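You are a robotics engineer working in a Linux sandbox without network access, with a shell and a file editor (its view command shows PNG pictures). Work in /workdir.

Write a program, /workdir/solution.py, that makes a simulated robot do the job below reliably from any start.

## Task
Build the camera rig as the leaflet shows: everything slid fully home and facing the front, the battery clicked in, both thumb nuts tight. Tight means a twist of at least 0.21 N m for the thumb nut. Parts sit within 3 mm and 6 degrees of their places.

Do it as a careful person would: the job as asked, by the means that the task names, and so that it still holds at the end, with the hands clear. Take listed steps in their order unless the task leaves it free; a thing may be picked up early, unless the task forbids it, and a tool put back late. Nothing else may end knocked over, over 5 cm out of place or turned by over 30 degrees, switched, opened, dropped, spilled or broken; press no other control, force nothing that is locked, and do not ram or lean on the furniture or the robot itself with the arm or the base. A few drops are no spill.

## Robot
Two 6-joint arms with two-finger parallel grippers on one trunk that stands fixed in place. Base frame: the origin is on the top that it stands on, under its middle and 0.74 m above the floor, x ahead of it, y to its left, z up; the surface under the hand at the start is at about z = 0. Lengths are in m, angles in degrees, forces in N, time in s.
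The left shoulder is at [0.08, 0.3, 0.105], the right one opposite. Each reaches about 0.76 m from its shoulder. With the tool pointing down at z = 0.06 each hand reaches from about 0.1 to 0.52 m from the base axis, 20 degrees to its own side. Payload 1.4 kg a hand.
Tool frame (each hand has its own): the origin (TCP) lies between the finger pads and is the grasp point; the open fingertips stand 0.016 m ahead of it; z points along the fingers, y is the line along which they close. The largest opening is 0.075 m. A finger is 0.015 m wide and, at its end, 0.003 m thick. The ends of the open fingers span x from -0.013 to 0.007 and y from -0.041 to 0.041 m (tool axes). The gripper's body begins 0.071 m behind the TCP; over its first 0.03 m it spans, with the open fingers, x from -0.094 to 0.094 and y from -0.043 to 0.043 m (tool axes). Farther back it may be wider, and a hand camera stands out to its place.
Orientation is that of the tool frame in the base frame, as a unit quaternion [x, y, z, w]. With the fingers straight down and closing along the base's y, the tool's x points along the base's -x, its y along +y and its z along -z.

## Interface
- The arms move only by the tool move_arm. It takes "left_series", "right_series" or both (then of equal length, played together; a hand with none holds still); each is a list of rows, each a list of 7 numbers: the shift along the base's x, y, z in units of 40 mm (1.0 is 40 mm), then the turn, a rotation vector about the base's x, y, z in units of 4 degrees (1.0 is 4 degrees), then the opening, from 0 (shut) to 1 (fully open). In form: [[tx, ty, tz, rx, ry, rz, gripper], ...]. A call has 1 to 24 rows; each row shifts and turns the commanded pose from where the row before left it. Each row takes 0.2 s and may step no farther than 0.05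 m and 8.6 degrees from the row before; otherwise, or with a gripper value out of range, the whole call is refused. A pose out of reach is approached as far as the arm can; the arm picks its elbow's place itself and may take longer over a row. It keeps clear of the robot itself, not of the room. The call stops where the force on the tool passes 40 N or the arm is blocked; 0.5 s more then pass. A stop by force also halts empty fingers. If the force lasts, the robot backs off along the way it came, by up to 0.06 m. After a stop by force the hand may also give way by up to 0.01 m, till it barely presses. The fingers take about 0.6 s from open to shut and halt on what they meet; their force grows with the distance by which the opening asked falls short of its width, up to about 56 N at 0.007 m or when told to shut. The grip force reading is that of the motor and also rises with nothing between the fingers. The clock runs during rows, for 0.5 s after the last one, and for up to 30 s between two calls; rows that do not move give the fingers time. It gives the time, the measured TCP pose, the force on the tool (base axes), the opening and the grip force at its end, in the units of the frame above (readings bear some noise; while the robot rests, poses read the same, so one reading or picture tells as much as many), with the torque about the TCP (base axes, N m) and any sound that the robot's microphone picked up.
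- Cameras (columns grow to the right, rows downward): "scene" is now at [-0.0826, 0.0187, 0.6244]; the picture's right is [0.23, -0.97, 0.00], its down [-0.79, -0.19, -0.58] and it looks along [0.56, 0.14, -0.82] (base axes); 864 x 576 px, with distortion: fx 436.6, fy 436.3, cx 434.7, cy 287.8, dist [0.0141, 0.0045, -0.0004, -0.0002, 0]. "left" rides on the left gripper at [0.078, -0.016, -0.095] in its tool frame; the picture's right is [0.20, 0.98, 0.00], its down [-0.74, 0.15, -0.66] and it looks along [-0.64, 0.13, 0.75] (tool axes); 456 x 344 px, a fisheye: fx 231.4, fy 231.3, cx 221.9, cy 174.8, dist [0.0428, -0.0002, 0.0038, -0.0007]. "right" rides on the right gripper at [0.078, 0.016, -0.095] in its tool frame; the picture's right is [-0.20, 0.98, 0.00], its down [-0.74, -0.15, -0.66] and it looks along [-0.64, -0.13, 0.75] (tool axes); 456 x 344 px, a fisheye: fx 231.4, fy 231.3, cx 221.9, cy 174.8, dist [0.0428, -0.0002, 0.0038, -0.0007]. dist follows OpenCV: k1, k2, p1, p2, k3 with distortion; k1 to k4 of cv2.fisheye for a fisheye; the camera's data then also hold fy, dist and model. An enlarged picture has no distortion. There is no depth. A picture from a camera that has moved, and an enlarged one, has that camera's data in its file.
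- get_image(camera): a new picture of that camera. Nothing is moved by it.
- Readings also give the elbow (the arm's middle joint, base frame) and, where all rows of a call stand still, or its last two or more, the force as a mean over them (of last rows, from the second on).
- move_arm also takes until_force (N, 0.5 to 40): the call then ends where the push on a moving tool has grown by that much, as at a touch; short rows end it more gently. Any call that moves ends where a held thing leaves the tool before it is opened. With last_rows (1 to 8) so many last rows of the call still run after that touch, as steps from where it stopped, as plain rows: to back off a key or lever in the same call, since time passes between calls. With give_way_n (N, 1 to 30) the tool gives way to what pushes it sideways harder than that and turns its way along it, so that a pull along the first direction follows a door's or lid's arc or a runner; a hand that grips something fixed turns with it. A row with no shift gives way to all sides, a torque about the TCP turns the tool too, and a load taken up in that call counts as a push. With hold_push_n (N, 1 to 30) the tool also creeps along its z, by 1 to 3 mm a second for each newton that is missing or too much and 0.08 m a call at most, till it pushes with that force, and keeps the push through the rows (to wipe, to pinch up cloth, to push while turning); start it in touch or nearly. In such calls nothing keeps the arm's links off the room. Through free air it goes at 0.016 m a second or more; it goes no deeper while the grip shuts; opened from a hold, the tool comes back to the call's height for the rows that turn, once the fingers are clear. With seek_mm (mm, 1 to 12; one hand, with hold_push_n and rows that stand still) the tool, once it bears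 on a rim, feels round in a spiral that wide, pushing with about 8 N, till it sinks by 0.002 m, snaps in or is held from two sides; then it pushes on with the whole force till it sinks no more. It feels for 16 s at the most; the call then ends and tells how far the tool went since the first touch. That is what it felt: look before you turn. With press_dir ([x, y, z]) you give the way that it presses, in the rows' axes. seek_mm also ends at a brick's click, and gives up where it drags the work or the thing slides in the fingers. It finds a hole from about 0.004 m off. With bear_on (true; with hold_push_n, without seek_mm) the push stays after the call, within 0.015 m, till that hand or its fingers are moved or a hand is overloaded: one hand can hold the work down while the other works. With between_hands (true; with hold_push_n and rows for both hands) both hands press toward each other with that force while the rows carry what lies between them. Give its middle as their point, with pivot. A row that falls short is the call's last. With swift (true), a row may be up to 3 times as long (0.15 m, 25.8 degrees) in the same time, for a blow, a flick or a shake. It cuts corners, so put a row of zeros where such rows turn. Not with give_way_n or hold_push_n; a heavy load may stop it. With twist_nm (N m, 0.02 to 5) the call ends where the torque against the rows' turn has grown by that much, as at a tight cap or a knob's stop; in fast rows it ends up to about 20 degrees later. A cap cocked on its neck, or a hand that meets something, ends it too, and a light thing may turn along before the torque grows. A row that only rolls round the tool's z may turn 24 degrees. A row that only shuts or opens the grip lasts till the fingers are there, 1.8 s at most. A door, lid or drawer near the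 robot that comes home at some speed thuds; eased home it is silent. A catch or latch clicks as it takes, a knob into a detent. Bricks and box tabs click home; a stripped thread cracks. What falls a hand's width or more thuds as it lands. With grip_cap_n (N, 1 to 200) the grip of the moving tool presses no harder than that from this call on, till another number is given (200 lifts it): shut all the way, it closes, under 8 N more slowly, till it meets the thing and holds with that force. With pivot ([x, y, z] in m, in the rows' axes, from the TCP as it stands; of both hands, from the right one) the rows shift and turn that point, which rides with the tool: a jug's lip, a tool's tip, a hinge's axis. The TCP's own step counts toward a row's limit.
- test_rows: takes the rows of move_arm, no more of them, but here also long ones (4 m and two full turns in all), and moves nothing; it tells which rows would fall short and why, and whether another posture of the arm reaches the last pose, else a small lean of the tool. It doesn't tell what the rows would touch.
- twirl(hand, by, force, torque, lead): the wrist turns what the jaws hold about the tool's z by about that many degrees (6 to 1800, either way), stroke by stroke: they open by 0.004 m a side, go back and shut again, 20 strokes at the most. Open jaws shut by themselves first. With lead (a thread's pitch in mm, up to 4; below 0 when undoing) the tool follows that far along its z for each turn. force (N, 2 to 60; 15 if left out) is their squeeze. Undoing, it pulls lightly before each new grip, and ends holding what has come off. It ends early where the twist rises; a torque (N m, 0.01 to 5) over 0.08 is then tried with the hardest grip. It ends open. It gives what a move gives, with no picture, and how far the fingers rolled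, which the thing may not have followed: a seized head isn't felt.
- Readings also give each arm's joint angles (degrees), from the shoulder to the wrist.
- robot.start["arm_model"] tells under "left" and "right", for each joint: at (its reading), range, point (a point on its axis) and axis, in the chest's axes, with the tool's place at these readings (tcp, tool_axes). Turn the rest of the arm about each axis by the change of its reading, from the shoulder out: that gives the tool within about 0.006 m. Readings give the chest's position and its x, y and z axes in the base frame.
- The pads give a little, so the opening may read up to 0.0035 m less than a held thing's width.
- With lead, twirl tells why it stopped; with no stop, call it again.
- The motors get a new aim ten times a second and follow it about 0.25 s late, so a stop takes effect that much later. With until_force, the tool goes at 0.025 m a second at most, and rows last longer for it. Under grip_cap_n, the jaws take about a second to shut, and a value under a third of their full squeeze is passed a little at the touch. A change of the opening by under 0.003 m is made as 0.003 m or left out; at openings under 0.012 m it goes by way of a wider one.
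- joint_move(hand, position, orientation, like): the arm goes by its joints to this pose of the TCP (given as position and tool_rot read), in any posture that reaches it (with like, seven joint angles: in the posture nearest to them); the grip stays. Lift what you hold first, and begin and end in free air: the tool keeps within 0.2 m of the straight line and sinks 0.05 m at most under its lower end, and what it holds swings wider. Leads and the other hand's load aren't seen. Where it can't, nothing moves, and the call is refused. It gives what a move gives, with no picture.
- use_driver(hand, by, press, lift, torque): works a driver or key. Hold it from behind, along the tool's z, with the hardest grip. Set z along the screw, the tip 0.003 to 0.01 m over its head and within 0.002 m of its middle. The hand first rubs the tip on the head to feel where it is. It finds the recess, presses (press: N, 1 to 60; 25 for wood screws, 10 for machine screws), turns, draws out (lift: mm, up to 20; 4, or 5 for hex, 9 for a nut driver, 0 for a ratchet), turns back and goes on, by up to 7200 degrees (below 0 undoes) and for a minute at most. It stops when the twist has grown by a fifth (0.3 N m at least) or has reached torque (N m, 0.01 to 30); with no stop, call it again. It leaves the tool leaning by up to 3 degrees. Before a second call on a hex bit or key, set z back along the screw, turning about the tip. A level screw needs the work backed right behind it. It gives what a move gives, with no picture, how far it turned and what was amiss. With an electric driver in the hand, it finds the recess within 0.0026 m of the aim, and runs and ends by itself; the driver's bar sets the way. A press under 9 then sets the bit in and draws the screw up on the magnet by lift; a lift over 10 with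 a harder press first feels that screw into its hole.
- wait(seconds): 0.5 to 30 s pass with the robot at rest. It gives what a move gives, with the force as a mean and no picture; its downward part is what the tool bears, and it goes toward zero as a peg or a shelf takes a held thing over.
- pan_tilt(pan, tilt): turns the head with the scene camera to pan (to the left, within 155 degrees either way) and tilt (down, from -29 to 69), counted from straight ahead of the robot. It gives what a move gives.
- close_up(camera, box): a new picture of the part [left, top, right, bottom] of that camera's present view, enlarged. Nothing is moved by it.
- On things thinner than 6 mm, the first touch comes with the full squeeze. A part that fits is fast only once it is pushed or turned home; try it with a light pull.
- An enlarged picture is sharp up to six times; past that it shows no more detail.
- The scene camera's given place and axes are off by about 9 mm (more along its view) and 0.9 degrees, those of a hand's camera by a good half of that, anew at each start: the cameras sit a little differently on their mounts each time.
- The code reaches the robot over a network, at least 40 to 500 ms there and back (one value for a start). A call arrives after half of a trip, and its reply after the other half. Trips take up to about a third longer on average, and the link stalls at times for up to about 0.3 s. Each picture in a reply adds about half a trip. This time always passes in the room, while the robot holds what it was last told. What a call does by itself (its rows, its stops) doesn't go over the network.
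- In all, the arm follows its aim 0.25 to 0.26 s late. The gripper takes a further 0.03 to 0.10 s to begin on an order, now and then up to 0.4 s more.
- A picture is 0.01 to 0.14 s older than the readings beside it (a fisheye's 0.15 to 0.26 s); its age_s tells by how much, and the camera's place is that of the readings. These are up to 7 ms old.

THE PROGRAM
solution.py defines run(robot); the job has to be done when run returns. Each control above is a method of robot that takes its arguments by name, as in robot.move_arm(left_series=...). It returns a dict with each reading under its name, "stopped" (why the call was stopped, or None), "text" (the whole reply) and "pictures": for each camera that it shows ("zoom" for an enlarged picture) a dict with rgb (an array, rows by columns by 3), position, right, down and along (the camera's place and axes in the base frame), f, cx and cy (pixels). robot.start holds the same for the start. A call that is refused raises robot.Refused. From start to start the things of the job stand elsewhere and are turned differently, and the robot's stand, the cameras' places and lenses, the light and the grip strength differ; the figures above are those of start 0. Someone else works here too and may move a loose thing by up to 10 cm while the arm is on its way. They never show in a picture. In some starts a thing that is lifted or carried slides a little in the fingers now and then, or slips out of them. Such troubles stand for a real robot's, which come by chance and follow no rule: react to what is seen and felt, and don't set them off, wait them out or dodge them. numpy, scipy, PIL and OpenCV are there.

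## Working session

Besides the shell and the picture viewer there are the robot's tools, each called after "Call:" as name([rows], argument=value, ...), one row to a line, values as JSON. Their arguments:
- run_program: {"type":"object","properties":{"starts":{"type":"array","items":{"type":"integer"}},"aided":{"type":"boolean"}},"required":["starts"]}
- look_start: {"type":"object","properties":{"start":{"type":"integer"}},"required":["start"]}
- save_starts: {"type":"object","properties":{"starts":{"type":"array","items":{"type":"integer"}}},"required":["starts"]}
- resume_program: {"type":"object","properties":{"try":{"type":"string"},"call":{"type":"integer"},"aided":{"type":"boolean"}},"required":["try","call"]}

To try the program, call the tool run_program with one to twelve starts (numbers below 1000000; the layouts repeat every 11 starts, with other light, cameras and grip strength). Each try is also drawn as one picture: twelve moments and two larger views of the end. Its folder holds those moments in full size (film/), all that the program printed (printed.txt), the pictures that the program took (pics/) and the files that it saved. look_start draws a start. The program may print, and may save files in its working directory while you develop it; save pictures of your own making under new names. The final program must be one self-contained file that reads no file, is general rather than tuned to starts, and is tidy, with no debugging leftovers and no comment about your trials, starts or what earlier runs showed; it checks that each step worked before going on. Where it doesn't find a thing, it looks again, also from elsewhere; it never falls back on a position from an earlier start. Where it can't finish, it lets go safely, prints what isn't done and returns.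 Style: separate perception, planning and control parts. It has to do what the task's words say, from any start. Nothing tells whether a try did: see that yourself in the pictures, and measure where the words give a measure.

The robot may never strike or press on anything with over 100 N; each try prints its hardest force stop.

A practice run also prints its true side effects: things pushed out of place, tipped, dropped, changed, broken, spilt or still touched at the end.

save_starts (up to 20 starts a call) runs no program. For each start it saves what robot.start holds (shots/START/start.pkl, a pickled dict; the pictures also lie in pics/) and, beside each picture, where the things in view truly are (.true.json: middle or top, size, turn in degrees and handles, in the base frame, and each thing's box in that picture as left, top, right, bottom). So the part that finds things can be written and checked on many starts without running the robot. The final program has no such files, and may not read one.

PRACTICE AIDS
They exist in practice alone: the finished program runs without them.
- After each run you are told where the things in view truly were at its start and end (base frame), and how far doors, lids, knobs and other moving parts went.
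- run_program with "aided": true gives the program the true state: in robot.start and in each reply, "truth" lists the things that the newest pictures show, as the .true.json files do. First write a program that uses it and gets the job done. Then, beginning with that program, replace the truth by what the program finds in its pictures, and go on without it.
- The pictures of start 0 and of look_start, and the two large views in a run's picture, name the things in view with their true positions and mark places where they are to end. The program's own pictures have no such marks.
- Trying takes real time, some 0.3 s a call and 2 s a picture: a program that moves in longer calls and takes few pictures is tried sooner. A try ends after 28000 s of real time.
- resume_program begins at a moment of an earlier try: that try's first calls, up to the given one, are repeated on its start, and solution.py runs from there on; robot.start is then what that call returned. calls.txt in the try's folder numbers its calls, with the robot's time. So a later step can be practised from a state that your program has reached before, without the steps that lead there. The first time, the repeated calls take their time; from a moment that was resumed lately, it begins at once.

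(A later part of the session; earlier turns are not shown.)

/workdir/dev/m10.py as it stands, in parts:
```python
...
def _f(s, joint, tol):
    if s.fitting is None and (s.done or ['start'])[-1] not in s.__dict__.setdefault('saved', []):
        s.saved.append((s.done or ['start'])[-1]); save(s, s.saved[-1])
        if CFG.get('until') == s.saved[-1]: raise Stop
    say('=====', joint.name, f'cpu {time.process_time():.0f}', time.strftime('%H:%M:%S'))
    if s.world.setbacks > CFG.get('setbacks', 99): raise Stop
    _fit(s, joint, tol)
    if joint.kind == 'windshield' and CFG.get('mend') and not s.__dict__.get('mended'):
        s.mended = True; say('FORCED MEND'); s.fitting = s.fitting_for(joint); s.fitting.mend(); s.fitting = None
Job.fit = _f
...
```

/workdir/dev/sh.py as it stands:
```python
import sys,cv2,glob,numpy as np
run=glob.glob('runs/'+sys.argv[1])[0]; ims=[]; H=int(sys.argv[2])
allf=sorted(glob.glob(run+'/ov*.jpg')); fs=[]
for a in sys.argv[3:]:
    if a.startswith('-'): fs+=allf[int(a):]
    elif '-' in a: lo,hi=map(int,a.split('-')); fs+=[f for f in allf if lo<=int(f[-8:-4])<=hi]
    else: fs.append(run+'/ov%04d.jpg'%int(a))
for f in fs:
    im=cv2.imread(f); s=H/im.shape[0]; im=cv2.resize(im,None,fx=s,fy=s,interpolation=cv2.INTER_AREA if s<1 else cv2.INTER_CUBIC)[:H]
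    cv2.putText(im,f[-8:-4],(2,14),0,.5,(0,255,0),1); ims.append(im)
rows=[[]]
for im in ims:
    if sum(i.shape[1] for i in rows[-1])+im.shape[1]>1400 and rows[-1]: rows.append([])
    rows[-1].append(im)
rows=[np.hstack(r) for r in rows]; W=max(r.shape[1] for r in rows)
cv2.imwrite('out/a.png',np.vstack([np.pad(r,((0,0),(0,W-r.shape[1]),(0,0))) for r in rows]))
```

```bash
cd /workdir; ls runs/086_start171 | grep -v "^ov" | head -30; awk -F'[ \t]+' '{print}' runs/086_start171/calls.txt | tail -140 | head -50 | cut -c1-200; cat dev/hooks.py 2>/dev/null | head -120; ls dev
```

```text
calls.txt
film
film.png
follow.pkl
log.txt
pics
printed.txt
solution.py
state_battery.pkl
state_camera.pkl
state_click151.pkl
state_filter.pkl
state_hood.pkl
state_left_grip.pkl
state_left_nut.pkl
state_light.pkl
state_microphone.pkl
state_right_grip.pkl
state_right_nut.pkl
state_start.pkl
state_tighten391.pkl
state_tighten557.pkl
state_top_bar.pkl
state_windshield.pkl
923 1958.5 s move_arm
924 1960.8 s move_arm
925 1963.2 s move_arm
926 1965.5 s move_arm
927 1967.9 s move_arm
928 1968.1 s close_up
929 1968.7 s close_up
930 1971.4 s move_arm
931 1973.7 s move_arm
932 1976.1 s move_arm
933 1978.5 s move_arm
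934 1980.8 s move_arm
935 1983.2 s move_arm
936 1983.4 s close_up
937 1984.0 s close_up
938 1986.7 s move_arm
939 1989.1 s move_arm
940 1991.5 s move_arm
941 1991.7 s close_up
942 1992.4 s close_up
943 1995.5 s move_arm
944 1995.8 s close_up
945 1998.0 s move_arm
946 1999.2 s move_arm
947 1999.4 s close_up
948 1999.7 s close_up
949 2001.3 s close_up
950 2003.3 s move_arm
951 2005.2 s move_arm
952 2007.0 s move_arm
953 2008.2 s move_arm
954 2008.4 s close_up
955 2008.8 s close_up
956 2011.6 s move_arm
957 2013.8 s move_arm
958 2014.0 s close_up
959 2014.4 s close_up
960 2020.9 s move_arm
961 2021.2 s close_up
962 2023.5 s move_arm
963 2023.8 s close_up
964 2025.7 s move_arm
965 2026.9 s move_arm
966 2028.0 s move_arm
967 2030.4 s move_arm
968 2032.7 s move_arm
969 2035.1 s move_arm
970 2036.5 s move_arm
971 2037.6 s move_arm
972 2040.0 s move_arm


# ---- development hooks ----
import pickle, io, os, sys, time, json
np.set_printoptions(precision=2, suppress=True, linewidth=200)
class Counted:
    def __init__(s, robot, n=0): s.r = robot; s.n = n; s.start = robot.start; s.Refused = robot.Refused; s.truth = {}; s.last = None
    def __getattr__(s, name):
        f = getattr(s.r, name)
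        def g(**k):
            r = f(**k); s.n += 1; s.last = r
            if r.get('truth'): s.truth = r['truth']
            if name != 'close_up' and name != 'get_image':
                t = r.get('text', '')
                extra = [l for l in t.split('\n') if any(w in l.lower() for w in ('sound', 'heard', 'click', 'thud', 'slip', 'short'))]
                if extra: say('   text:', ' | '.join(extra)[:300])
            return r
        return g
ROBOT = None
LOG = open('log.txt', 'w')
def fmt(a):
    if isinstance(a, np.ndarray) and a.shape == (6,): return '[' + ' '.join(f'{v:.1f}' for v in a / spread_of(1, 1)) + ']'
    if isinstance(a, (float, np.floating)): return f'{a:.4g}'
    return str(a)
def say(*a): LOG.write(f'{ROBOT.n if ROBOT else 0} ' + ' '.join(map(fmt, a)) + '\n'); LOG.flush()
def spy(cls, name, after):
    f = getattr(cls, name) if isinstance(cls, type) else globals()[name]
    def g(*a, **k):
        r = f(*a, **k); t = after(r, *a, **k)
        if t is not None: say(f'  {name}', *t)
        return r
    if isinstance(cls, type): setattr(cls, name, g)
    else: globals()[name] = g
def mis(s):
    a, b, c = s.misfit(); return f'short {a/MM:.1f} beside {b/MM:.1f} turn {c/DEG:.1f}'
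def frc(s): return np.round(s.host.pose()[:3, :3].T @ s.driver.force, 0)
def tiperr(s): return np.round((apply(s.body.pose_in(s.host), s.tips) - apply(s.joint.at(0), s.tips)) / MM, 1).tolist()
for _c in (Fitting, Shoeing): spy(_c, 'goes_in', lambda r, s, a: (a, r, tiperr(s), frc(s), f'w {s.arm.width/MM:.1f}'))
spy(Fitting, 'approach', lambda r, s: (tiperr(s), 'doubt', np.sqrt(np.diag(s.body.doubt(s.host)))))
spy(Fitting, 'wiggle', lambda r, s, *a: (float(a[0]), mis(s), frc(s), f'w {s.arm.width/MM:.1f}'))
spy(Fitting, 'slide_to', lambda r, s, *a: ('   ', mis(s), frc(s)))
spy(Fitting, 'advance', lambda r, s: (mis(s),))
spy(Sleeving, 'sight', lambda r, s, c: (s.joint.name, r, mis(s), f'askew {s.askew()/MM:.1f}'))
spy(Fitting, 'sight', lambda r, s, c: (s.joint.name, r, mis(s)))
spy(Fitting, 'has_shifted', lambda r, s: (r,) if r else None)
spy(Fitting, 'regrasp', lambda r, s, *a: (mis(s), f'w {s.arm.width/MM:.1f}'))
spy(Screwing, 'twist', lambda r, s, a: (f'{r:.2f} h {s.short()/MM:.1f} w {s.arm.width/MM:.1f}',))
spy(Driver, 'home_in', lambda r, s, g, o, m, *t: (f'{m()/MM:.2f}',))
spy(Handler, 'reach', lambda r, s, b, h, *a: (pose_twist(inv(b.pose() @ h.tool()) @ h.arm.tool.pose()),))
spy(Handler, 'seize', lambda r, s, b, h, *a: None if b.joint else (f'{h.arm.width/MM:.1f}/{h.grasp.pinch.width}', ROBOT.last[h.arm.hand + '_grasp_force']))
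spy(Handler, 'check_load', lambda r, s, a: (pose_twist(inv(a.load.grasp.pads()) @ inv(a.load.local) @ pose(a.load.grasp.pinch.contact())),))
def describe(leg):
    if leg is None: return 'NONE'
    T = leg.body.pose() @ leg.pick.tool()
    return f"{leg.body.kind} {leg.pick.arm.hand[0]}{leg.pick.grasp.pinch.centre}{'S'*leg.pick.grasp.skewed}{np.arccos(-T[2,2])/DEG:.0f}deg cost {leg.cost:.1f} " + ('PASS' if leg.taker else 'seat' if leg.goal is None else f'put {leg.goal[:2,3].round(2)}')
spy(None, 'plan_leg', lambda r, *a: (describe(r),))
spy(None, 'plan_stroke', lambda r, *a: (r and (r[0].hand, round(np.arccos(-r[1].tool[2, 2]) / DEG), 6 * len(r[2]) - 6),))
_learn = Driver.learn
def _l(s, start):
    with open('follow.pkl', 'ab') as f: pickle.dump(dict(hand=s.arm.hand, start=start, q=s.arm.q, miss=s.command - s.lean * s.friction - s.bearing(s.arm.q) - s.arm.q, lean=s.lean.copy(), friction=s.friction.copy(), load=s.arm.load and s.arm.load.kind), f)
    _learn(s, start)
Driver.learn = _l
spy(Driver, 'has_lost_load', lambda r, s, look: ('ALARM', r, f'w {s.arm.width/MM:.1f}') if look else None)
spy(World, 'look_at_load', lambda r, s, a: None if r else ('NOT SEEN',))
_send = Driver.send
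def _sd(s, commands, **o):
    c0 = s.command
    try: _send(s, commands, **o)
    except Trouble as t:
        if 'stopped' in str(t): say('   SEND from', np.round(c0 / DEG).tolist(), 'to', np.round(commands[-1] / DEG).tolist(), len(commands), 'at', np.round(s.arm.q / DEG).tolist(), s.force)
        raise
Driver.send = _sd
_tr = Trouble.__init__
def _t(s, *a): _tr(s, *a); say('TROUBLE', *a)
Trouble.__init__ = _t
SHARED = {**{'M' + k: v for k, v in MODELS.items()}, **{'H' + k: v for k, v in HANDLINGS.items()}}
class P(pickle.Pickler):
    def persistent_id(s, o):
        if isinstance(o, Counted): return 'robot'
        if isinstance(o, type) and globals().get(o.__name__) is o and o.__module__ == World.__module__: return 'C' + o.__name__
        if isinstance(o, (Model, Handling)): return next(k for k, v in SHARED.items() if v is o)
class U(pickle.Unpickler):
    def persistent_load(s, k): return ROBOT if k == 'robot' else globals()[k[1:]] if k[0] == 'C' else SHARED[k]
Scout.__getstate__ = lambda s: {k: v for k, v in s.__dict__.items() if k != 'start'}
Finder.__getstate__ = lambda s: {**s.__dict__, 'patterns': {}}
def _gs(s): return {**s.__dict__, 'rgb': None, 'ov': None, '_levels': []}
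View.__getstate__ = _gs
def save(state, tag):
    with open(f'state_{tag.replace(" ", "_")}.pkl', 'wb') as f: pickle.dump(ROBOT.n, f); P(f).dump(state)
    say('SAVED', tag)
def load(path):
    with open(path, 'rb') as f: ROBOT.n = pickle.load(f); return U(f).load()
_init = Sighting.__init__
SHOTS = [0]
def _sight(s, world, view, camera, frame, pieces, leeway=0.0, carrier=None):
    _init(s, world, view, camera, frame, pieces, leeway, carrier)
    s.view, s.name = view, getattr(frame, 'kind', 'tool')
    if s.length > 0 and CFG.get('draw', 1):
        cams, poses = s.fit.place(s.fit.x); s.px = Edges(view, cams[0], s.fit.models, poses, s.fit.wanted, 3, 1500).pixels
Sighting.__init__ = _sight
def _seen(s, w, view, camera, body, tell=True):
    if s.length > 0 and CFG.get('draw', 1):
        if not hasattr(view, 'ov'): view.ov = (255 * (view.rgb[:, :, ::-1] / 255.) ** .6).astype('u1').copy(); view.n = ROBOT.n
        for x, y in np.rint(s.px).astype(int):
            if 0 <= y < view.ov.shape[0] and 0 <= x < view.ov.shape[1]: view.ov[y, x] = (255, 0, 255) if s.good else (0, 255, 255)
        cv2.imwrite(f'ov{view.n:04d}.jpg', view.ov, [1, 88])
    if s.length > 0 and tell: say('     see', camera.name[0], s.name, f'{s.score:.2f} {s.length*1e3:.0f}mm', s.fit.x, 'WIDE' * (np.ndim(s.leeway) > 0) + ('' if s.good else ' BAD' if s.shown else ' few'))
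spy(World, 'best_sighting', _seen)
def _dump(s, w, view, camera, body):
    if body.kind == CFG.get('dump') and s.shown:
        with open(f'dump{ROBOT.n:04d}.pkl', 'wb') as f: pickle.dump(ROBOT.n, f); P(f).dump((w, view, camera, body, cv2.imencode('.jpg', view.rgb, [1, 97])[1]))
spy(World, 'best_sighting', _dump)
spy(Finder, 'bear_out', lambda r, s, c, b: (b.kind, 'lost' if b.astray else 'ok' if b.found_from is None else 'open'))
def kind_of(n): return {'leaflet': 'easel'}.get(n.split()[-1], n.split()[-1])
def layout_of(robot):
    tr = robot.start['truth']; tr = tr['things'] if isinstance(tr, dict) else tr
    st = next(t for t in tr if 'stand' in t['name'])
    lay = min(LAYOUTS.values(), key=lambda l: np.linalg.norm(np.array(l[0]['centre']) - st['centre']))
    out = []
    for t in lay:
a1.py
a2.py
a3.py
a4.py
a5.py
a6.py
a7.py
a8.py
arm_008_start12.pkl
arm_008_start14.pkl
arm_008_start15.pkl
arm_008_start17.pkl
b1.py
b2.py
b3.py
b4.py
build.py
c1.py
c2.pkl
c2.py
c3.py
c4.pkl
c4.py
c5.py
c6.py
cal1.pkl
cal1.py
cals.pkl
d1.py
d2.py
d3.py
d4.py
data.py
e1.py
ed.py
env.py
exp1.py
exp2.py
exp3.py
exp4.py
exp5.py
exp6.py
f1.py
f2.py
fine_010_start12.pkl
fine_010_start23.pkl
fs.py
g1.py
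g2.py
g3.py
hooks.py
k0.py
k1.py
k2.py
layouts.json
leaf.py
lg.sh
m1.py
m10.py
m11.py
m12.py
m13.py
m14.py
m15.py
m16.py
m17.py
m2.py
m3.py
m4.py
m5.py
m6.py
m7.py
m8.py
m9.py
mini.py
mini2.py
mounts.pkl
mx.py
nut_head.py
obs.py
ov.py
p1.py
p2.py
p3.py
par.json
q.py
rect.py
s1.py
s2.py
s9.py
sh.py
shapes.py
show.py
stitch.py
sz.py
t1.py
t2.py
t3.py
t30.py
t31.py
t32.py
t33.py
t4.py
t40.py
t41.py
t42.py
t5.py
t6.py
t7.py
tune.py
v1.py
v2.py
v3.py
v4.py
v5.py
v6.py
v7.py
x1.py
x2.py
z1.py
```

```bash
cd /workdir; python3 dev/sh.py '086_start171' 420 998 1010 1019 1033; ls runs/086_start171/film; ls runs/086_start171/pics | tail -8; cat dev/c1.py
```

```text
00_0s.png
01_43s.png
02_120s.png
03_199s.png
04_317s.png
05_495s.png
06_758s.png
07_943s.png
08_1163s.png
09_1438s.png
10_1876s.png
11_2229s.png
988_zoom.json
988_zoom.png
989_zoom.json
989_zoom.png
997_zoom.json
997_zoom.png
998_zoom.json
998_zoom.png
import sys; sys.path.insert(0,'/workdir/dev')
exec(open('dev/env.py').read())
import pickle, json
CFG={}; LAYOUTS=json.load(open('dev/layouts.json'))
os.chdir('/tmp'); exec(open('/workdir/dev/hooks.py').read()); os.chdir('/workdir')
class Dummy: start=None; Refused=Exception
ROBOT=Counted(Dummy())
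CFG['draw']=0
def pic_of(d): return dict(d['pic'],rgb=cv2.imdecode(d['pic']['jpg'],1))
def offline(run):
    S,D=pickle.load(open(f'runs/{run}/data.pkl','rb')); r=Dummy(); r.start=S; return Counted(r),D
def set_arms(w,d):
    for a,q,p in zip(w.arms,d['q'],d['play']):
        a.tool.fade(stride(a.q,q)); a.links.read(q); a.links.play=p; a.q=q
RUNS=[f'033_start{n}' for n in [110,*range(100,110),9]]
```

View /workdir/out/a.png

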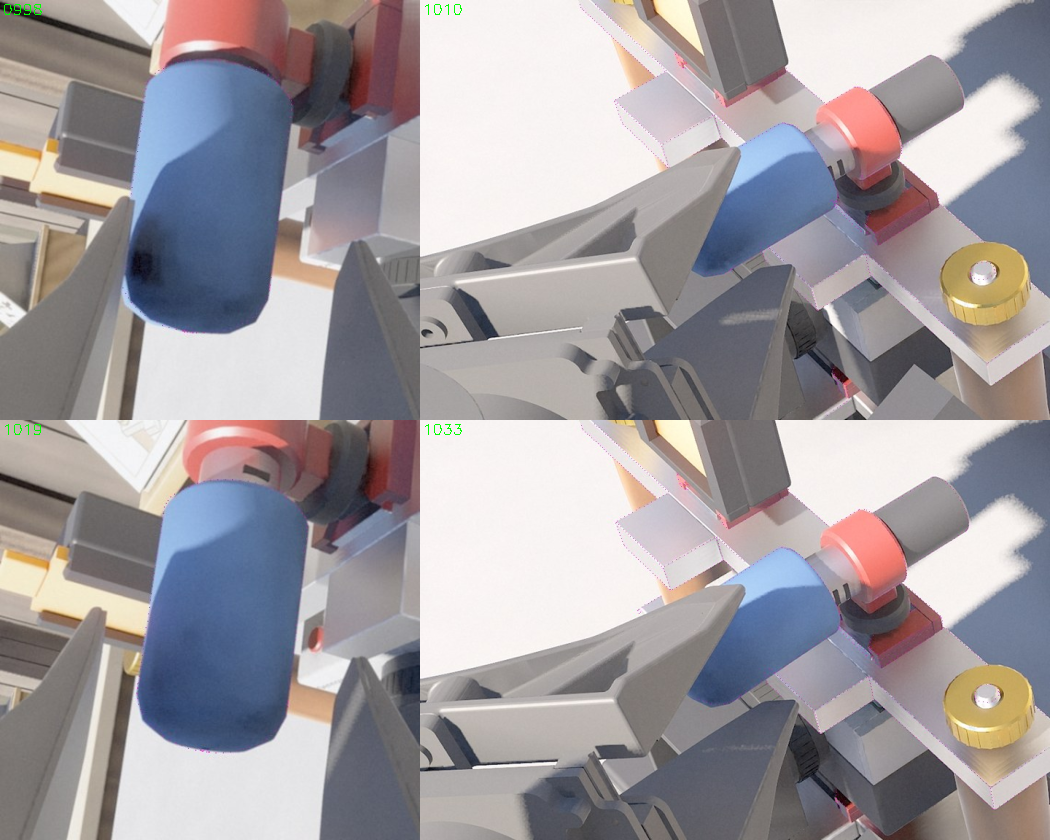

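```bash
cd /workdir; python3 - <<'E'
import cv2, numpy as np
ims=[]
for n in (978,1009,1032,1054):
    im=cv2.imread(f'runs/086_start171/pics/{n:03d}_zoom.png')
    if im is None: print('none',n); continue
    im=cv2.resize(im,(int(im.shape[1]*450/im.shape[0]),450)); cv2.putText(im,str(n),(5,20),0,.7,(0,255,0),2); ims.append(im)
cv2.imwrite('out/a.png',np.hstack(ims))
E
```

```text
none 1032[ WARN:0@0.034] global loadsave.cpp:275 findDecoder imread_('runs/086_start171/pics/1032_zoom.png'): can't open/read file: check file path/integrity
```

View /workdir/out/a.png

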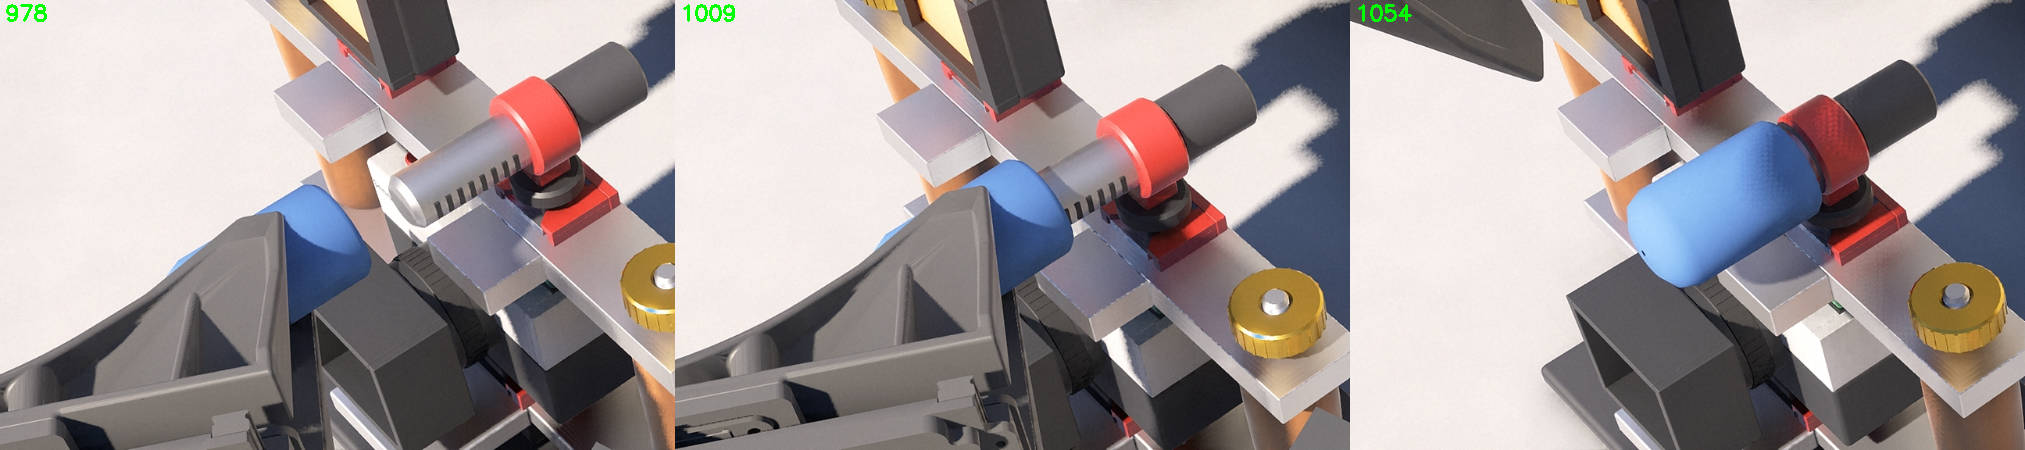

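```bash
cd /workdir; ls runs/086_start171/pics | grep png | sort -n | tail -42 | tr '\n' ' '; python3 - <<'E'
import cv2, numpy as np, glob, json, os
fs=sorted(glob.glob('runs/086_start171/pics/*_zoom.png'), key=lambda f:int(os.path.basename(f).split('_')[0]))[-19:]
ims=[]
for f in fs[:18]:
    im=cv2.imread(f); im=cv2.resize(im,(int(im.shape[1]*300/im.shape[0]),300))
    c=im.shape[1]//2; im=im[:,max(0,c-150):c+150]; im=cv2.resize(im,(300,300)); cv2.putText(im,os.path.basename(f)[:4],(5,20),0,.7,(0,255,0),2); ims.append(im)
cv2.imwrite('out/a.png',np.vstack([np.hstack(ims[i:i+6]) for i in (0,6,12)]))
E
```

```text
997_zoom.png 998_zoom.png 1002_zoom.png 1003_zoom.png 1005_zoom.png 1008_zoom.png 1009_zoom.png 1010_zoom.png 1015_zoom.png 1016_zoom.png 1019_zoom.png 1020_zoom.png 1022_zoom.png 1024_zoom.png 1039_zoom.png 1040_zoom.png 1045_zoom.png 1046_zoom.png 1047_zoom.png 1048_zoom.png 1049_zoom.png 1050_zoom.png 1053_zoom.png 1054_zoom.png 1058_zoom.png 1060_zoom.png 1071_zoom.png 1072_zoom.png 1075_zoom.png 1076_zoom.png 1079_zoom.png 1081_zoom.png 1094_zoom.png 1095_zoom.png 1098_zoom.png 1099_zoom.png 1102_zoom.png 1104_zoom.png 1117_zoom.png 1118_zoom.png 1122_zoom.png 1123_zoom.png 
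```

View /workdir/out/a.png

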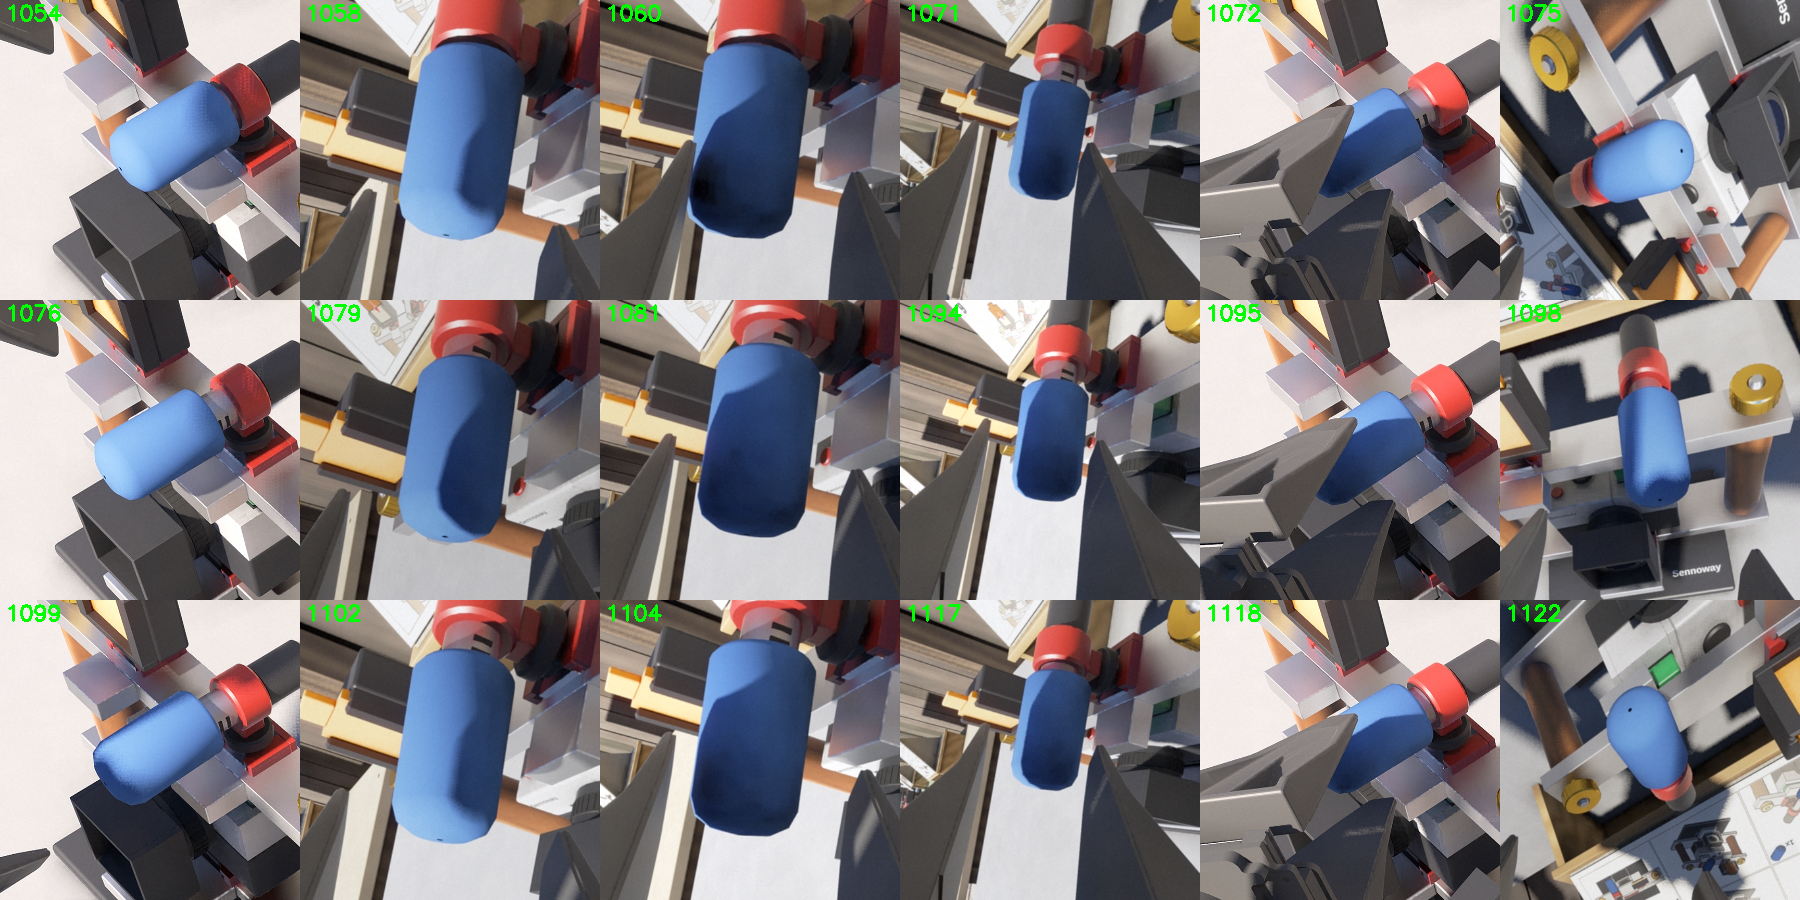

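```bash
cd /workdir; for d in runs/08[3-6]_*; do [ -f $d/log.txt ] && { echo -n "$d: "; grep -E "sight windshield|FORCED|regrasp|has_shifted" $d/log.txt | awk '/sight windshield/{s=1} s' | sed -E 's/^[0-9]+ +//; s/sight windshield True short/s/; s/beside [0-9.]+ turn [0-9.]+ askew/a/; s/regrasp.*/REGRASP/; s/FORCED MEND/F/; s/has_shifted True/HS/' | tr '\n' '|' | cut -c1-230; echo; }; done
```

```text
runs/083_start139: s 26.9 a 1.2|s 0.1 a 1.1|s 0.6 a 1.3|s 0.3 a 1.8|

runs/084_start143: s 28.6 a 0.7|s 1.4 a 1.3|s 1.5 a 0.8|REGRASP|s 1.4 a 0.1|s 1.4 a 1.4|

runs/084_start144: s 26.7 a 1.8|s -0.1 a 1.0|s 1.4 a 0.6|s 2.3 a 1.0|s 0.7 a 0.9|

runs/084_start145: s 26.7 a 2.0|s 0.0 a 1.6|s 0.3 a 1.0|s 0.3 a 1.8|

runs/084_start146: 
runs/084_start147: s 26.6 a 0.7|s -1.3 a 0.3|s 0.6 a 0.4|s 0.5 a 1.9|

runs/084_start148: s 30.0 a 0.8|s 0.9 a 2.9|s 3.3 a 1.3|REGRASP|s 0.2 a 2.2|s 1.1 a 2.8|s 0.4 a 2.4|

runs/084_start149: s 27.3 a 0.7|s -0.3 a 0.9|s 0.5 a 0.6|s 0.4 a 2.0|

runs/084_start150: s 28.1 a 1.7|s -0.2 a 1.7|s 1.2 a 1.2|s 0.9 a 1.3|

runs/084_start151: s 27.7 a 2.7|s 0.6 a 1.2|s 1.1 a 0.1|s 0.7 a 1.1|

runs/084_start152: s 26.6 a 1.1|s 0.1 a 1.8|s -0.4 a 1.0|s 1.5 a 2.7|s 1.0 a 1.7|

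runs/084_start153: s 28.9 a 1.5|s -1.1 a 1.0|s -0.3 a 0.7|s 0.7 a 0.6|

runs/084_start154: s 28.2 a 1.4|s 0.6 a 0.7|s 0.6 a 0.9|s 0.7 a 1.2|

runs/085_start155: s 26.6 a 1.5|s -0.0 a 1.3|s 1.0 a 0.7|s 2.4 a 1.2|s -0.1 a 0.2|

runs/085_start156: s 27.8 a 1.1|s 0.3 a 2.2|s 0.2 a 1.3|s 0.8 a 2.4|

runs/085_start157: s 28.0 a 0.9|s -2.0 a 0.4|s 1.4 a 0.6|s 1.3 a 1.0|

runs/085_start158: s 27.6 a 1.6|s -0.5 a 0.3|s 0.9 a 0.4|s 0.7 a 1.8|

runs/085_start159: s 27.8 a 1.8|s 0.8 a 0.6|s 1.4 a 0.6|s 1.7 a 1.1|

runs/085_start160: 
runs/085_start161: s 25.1 a 2.1|s -0.5 a 1.1|s -0.3 a 0.8|s 0.3 a 1.2|

runs/085_start162: s 27.0 a 2.8|s -1.1 a 2.0|s -0.2 a 0.2|s 0.4 a 0.4|

runs/085_start163: s 27.8 a 1.0|s -1.3 a 2.7|s -0.0 a 1.0|s 1.3 a 2.6|s 1.8 a 3.4|HS|REGRASP|s 3.4 a 1.0|s 4.4 a 1.2|REGRASP|s 5.4 a 0.6|s 8.7 a 0.3|REGRASP|s 3.2 a 1.6|s 2.7 a 1.1|

runs/085_start164: s 29.0 a 0.8|s -1.3 a 1.3|s 0.7 a 0.2|s 1.1 a 1.4|

runs/085_start165: s 26.9 a 1.5|s 0.6 a 1.0|s 0.8 a 1.1|s 1.0 a 1.8|

runs/085_start166: 
runs/086_start167: s 28.3 a 0.3|s -0.8 a 1.1|s -0.1 a 1.3|F|REGRASP|s 0.2 a 1.3|s 0.2 a 2.3|

runs/086_start168: s 28.5 a 1.6|s 0.9 a 1.1|s 1.0 a 0.6|F|REGRASP|s 1.2 a 0.3|s 0.8 a 0.8|

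runs/086_start169: s 27.7 a 1.5|s -0.1 a 0.6|s 0.4 a 0.9|F|REGRASP|s 0.6 a 0.7|s 0.7 a 1.2|

runs/086_start170: s 27.2 a 1.9|s 0.5 a 1.2|s 1.1 a 1.0|F|REGRASP|s 0.2 a 1.7|s 1.9 a 2.7|s 3.1 a 3.4|HS|REGRASP|s 3.8 a 0.8|s 4.6 a 0.7|REGRASP|s 1.4 a 0.3|

runs/086_start171: s 27.8 a 1.7|s 0.6 a 2.0|s 0.7 a 1.9|F|REGRASP|s 3.4 a 0.7|s 2.8 a 1.3|s 2.5 a 0.4|HS|REGRASP|s 10.0 a 1.1|s 11.0 a 1.4|REGRASP|s 11.5 a 1.0|s 11.9 a 0.8|REGRASP|s 5.4 a 0.5|s 5.5 a 1.3|

runs/086_start172: s 27.7 a 1.6|s -0.3 a 2.0|s 0.6 a 0.7|F|REGRASP|s 0.5 a 0.3|s 0.4 a 1.3|

runs/086_start173: s 28.6 a 1.4|s 0.1 a 2.5|s 0.8 a 0.4|F|REGRASP|s 0.6 a 0.3|s 0.5 a 1.4|

runs/086_start174: s 29.1 a 1.6|s 0.7 a 1.5|s 0.7 a 0.5|F|REGRASP|s 0.6 a 1.4|s 0.5 a 2.3|

runs/086_start175: s 27.1 a 1.4|s 0.2 a 2.6|s 0.4 a 1.1|F|REGRASP|s 0.2 a 0.4|s 0.7 a 2.1|

runs/086_start176: s 28.9 a 1.1|s -0.5 a 1.4|s 0.3 a 0.9|F|REGRASP|s 1.0 a 0.9|s 1.1 a 1.3|

runs/086_start177: s 26.8 a 2.2|s -0.2 a 1.1|s 0.7 a 0.5|F|REGRASP|s 0.7 a 0.5|s 2.2 a 1.0|s 0.1 a 1.4|

runs/086_start178: s 27.5 a 1.0|s 0.1 a 1.2|s 0.7 a 0.7|F|REGRASP|s 1.2 a 1.0|s 0.3 a 1.1|
```

```bash
cd /workdir; grep -n "windshield\|microphone" src/c_models.py; grep -n "FINGERS\b" src/*.py | head; sed -n '/^class Model/,/^def /p' src/b_solids.py | head -90
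```

```text
29:    """The foot and locking wheel under the light and the microphone."""
61:    microphone = [Drum((0, -42, 34), (0, -1.7, 34), 9.1, GREY, bevel=1), Drum((0, -1.7, 34), (0, 14.5, 34), 13.5, RED, bevel=1),
79:        stand=stand, bar=bar, camera=camera, hood=hood, light=light, microphone=microphone, holder=holder,
82:        windshield=[Drum((0, -15, 15.5), (0, 24.5, 15.5), 15.7, BLUE, bore=9.3, bevel=0),
src/c_models.py:114:FINGERS = [make_finger(side) for side in SIDES]
src/f_world.py:87:        return [(finger, shift(y=side * width / 2)) for side, finger in zip(SIDES, FINGERS)] + [(PALMS[self.hand], np.eye(4))]
src/g_paths.py:41:        parts = [(finger.skin(7 * MM) + side * opening / 2 * Y, 0.0) for side, finger in zip(SIDES, FINGERS)]
src/h_grasps.py:35:        return pose((self.over * MM - ((apply(T, FINGERS[0].corners) - centre) @ self.down).max()) * self.down) @ T
src/h_grasps.py:75:    return np.vstack([finger.skin(step).reshape(-1, 3) + side * opening / 2 * Y for side, finger in zip(SIDES, FINGERS)])
class Model:
    """A rigid thing made of solids."""

    STEP = 1.5 * MM

    def __init__(self, solids):
        self.blocks = [s for s in solids if isinstance(s, Block)]
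        self.drums = [s for s in solids if isinstance(s, Drum)]
        self.solids = self.blocks + self.drums
        self.colours = np.array([s.colour for s in self.solids], float)
        self.corners = np.vstack([s.corners for s in self.solids])
        self.low, self.high = self.corners.min(0), self.corners.max(0)
        self.centre = (self.low + self.high) / 2
        self.radius = np.linalg.norm(self.corners - self.centre, axis=1).max()
        self.planes = np.zeros((max([len(b.planes) for b in self.blocks] + [1]), len(self.blocks), 4), np.float32)
        for i, block in enumerate(self.blocks):
            self.planes[:, i] = np.resize(block.planes, (len(self.planes), 4))
        self._creases, self._skins = None, {}

    def distance(self, points):
        """A lower bound of the distance of points from the model; negative inside."""
        found = [drum.distance(points) for drum in self.drums]
        if self.blocks:
            heights = self.planes[..., :3] @ points.T.astype(np.float32) + self.planes[..., 3:]
            found.append(heights.max(0).min(0))
        return np.maximum(np.min(found, axis=0), self.box_distance(points))

    def box_distance(self, points):
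        outside = np.abs(points - self.centre) - (self.high - self.low) / 2
        return np.linalg.norm(np.maximum(outside, 0), axis=-1) + np.minimum(outside.max(-1), 0)

    def skin(self, step):
        """Points all over the surface, about a step apart, in compact groups of 16."""
        if step not in self._skins:
            points = np.vstack([block.corners for block in self.blocks]
                               + [edge[0] for solid in self.solids for edge in solid.edges(step)]
                               + [face for solid in self.solids for face in solid.faces(step)])
            points = points[self.distance(points) > -0.1 * MM]
            todo, groups = [points[np.unique(np.floor(points / (0.8 * step)), axis=0, return_index=True)[1]]], []
            while todo:
                group = todo.pop()
                if len(group) <= 16:
                    groups.append(np.resize(group, (16, 3)))
                else:
                    order = np.argsort(group[:, np.ptp(group, axis=0).argmax()])
                    todo += np.split(group[order], [16 * ((len(group) + 15) // 32)])
            self._skins[step] = np.array(groups)
        return self._skins[step]

    def creases(self):
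        if self._creases is None:
            rows = [np.zeros((0, 13))]
            for solid in self.solids:
                for points, *vectors in solid.edges(self.STEP) if solid.drawn else ():
                    rows.append(np.hstack([points] + [np.broadcast_to(v, points.shape) for v in vectors]
                                          + [np.full((len(points), 1), solid.bevel)]))
            self._creases = np.vstack(rows)
        return self._creases

    def outline(self, eye):
        """Points where an eye may see an edge: on the sharp shape, on the rounded one, and their tangents."""
        rows = self.creases()
        points, tangents, one, two, bevel = rows[:, :3], rows[:, 3:6], rows[:, 6:9], rows[:, 9:12], rows[:, 12:]
        sight = eye - points
        sees_one, sees_two = (sight * one).sum(1) > 0, (sight * two).sum(1) > 0
        middle = unit(one + two)
        grazing = unit(np.cross(tangents, sight))
        grazing *= np.sign((grazing * middle).sum(1))[:, None]
        core = points - bevel * middle / np.maximum((middle * one).sum(1), 0.5)[:, None]
        rounded = core + bevel * np.where((sees_one & sees_two)[:, None], middle, grazing)
        keep = sees_one | sees_two
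        found = [(points[keep], rounded[keep], tangents[keep])]
        for drum in self.drums:
            if drum.drawn:
                flank, along = drum.flanks(eye, self.STEP)
                found.append((flank, flank, along))
        return [np.vstack(column) for column in zip(*found)]

    def cast(self, eye, rays):
        """First hits of rays from one eye: distances, normals and the solids' numbers."""
        t, normals, which = np.full(len(rays), np.inf), np.zeros((len(rays), 3)), np.zeros(len(rays), int)
        toward = self.centre - eye
        near = np.flatnonzero(toward @ toward - np.maximum(rays @ toward, 0) ** 2 < self.radius ** 2)
        if not len(near):
            return t, normals, which
        rays, every = rays[near], np.arange(len(near))
        if self.blocks:
            slope = self.planes[..., :3] @ rays.T.astype(np.float32)
            slope[np.abs(slope) < 1e-9] = 1e-9
            cross = -(self.planes[..., :3] @ eye + self.planes[..., 3]).astype(np.float32)[..., None] / slope
```

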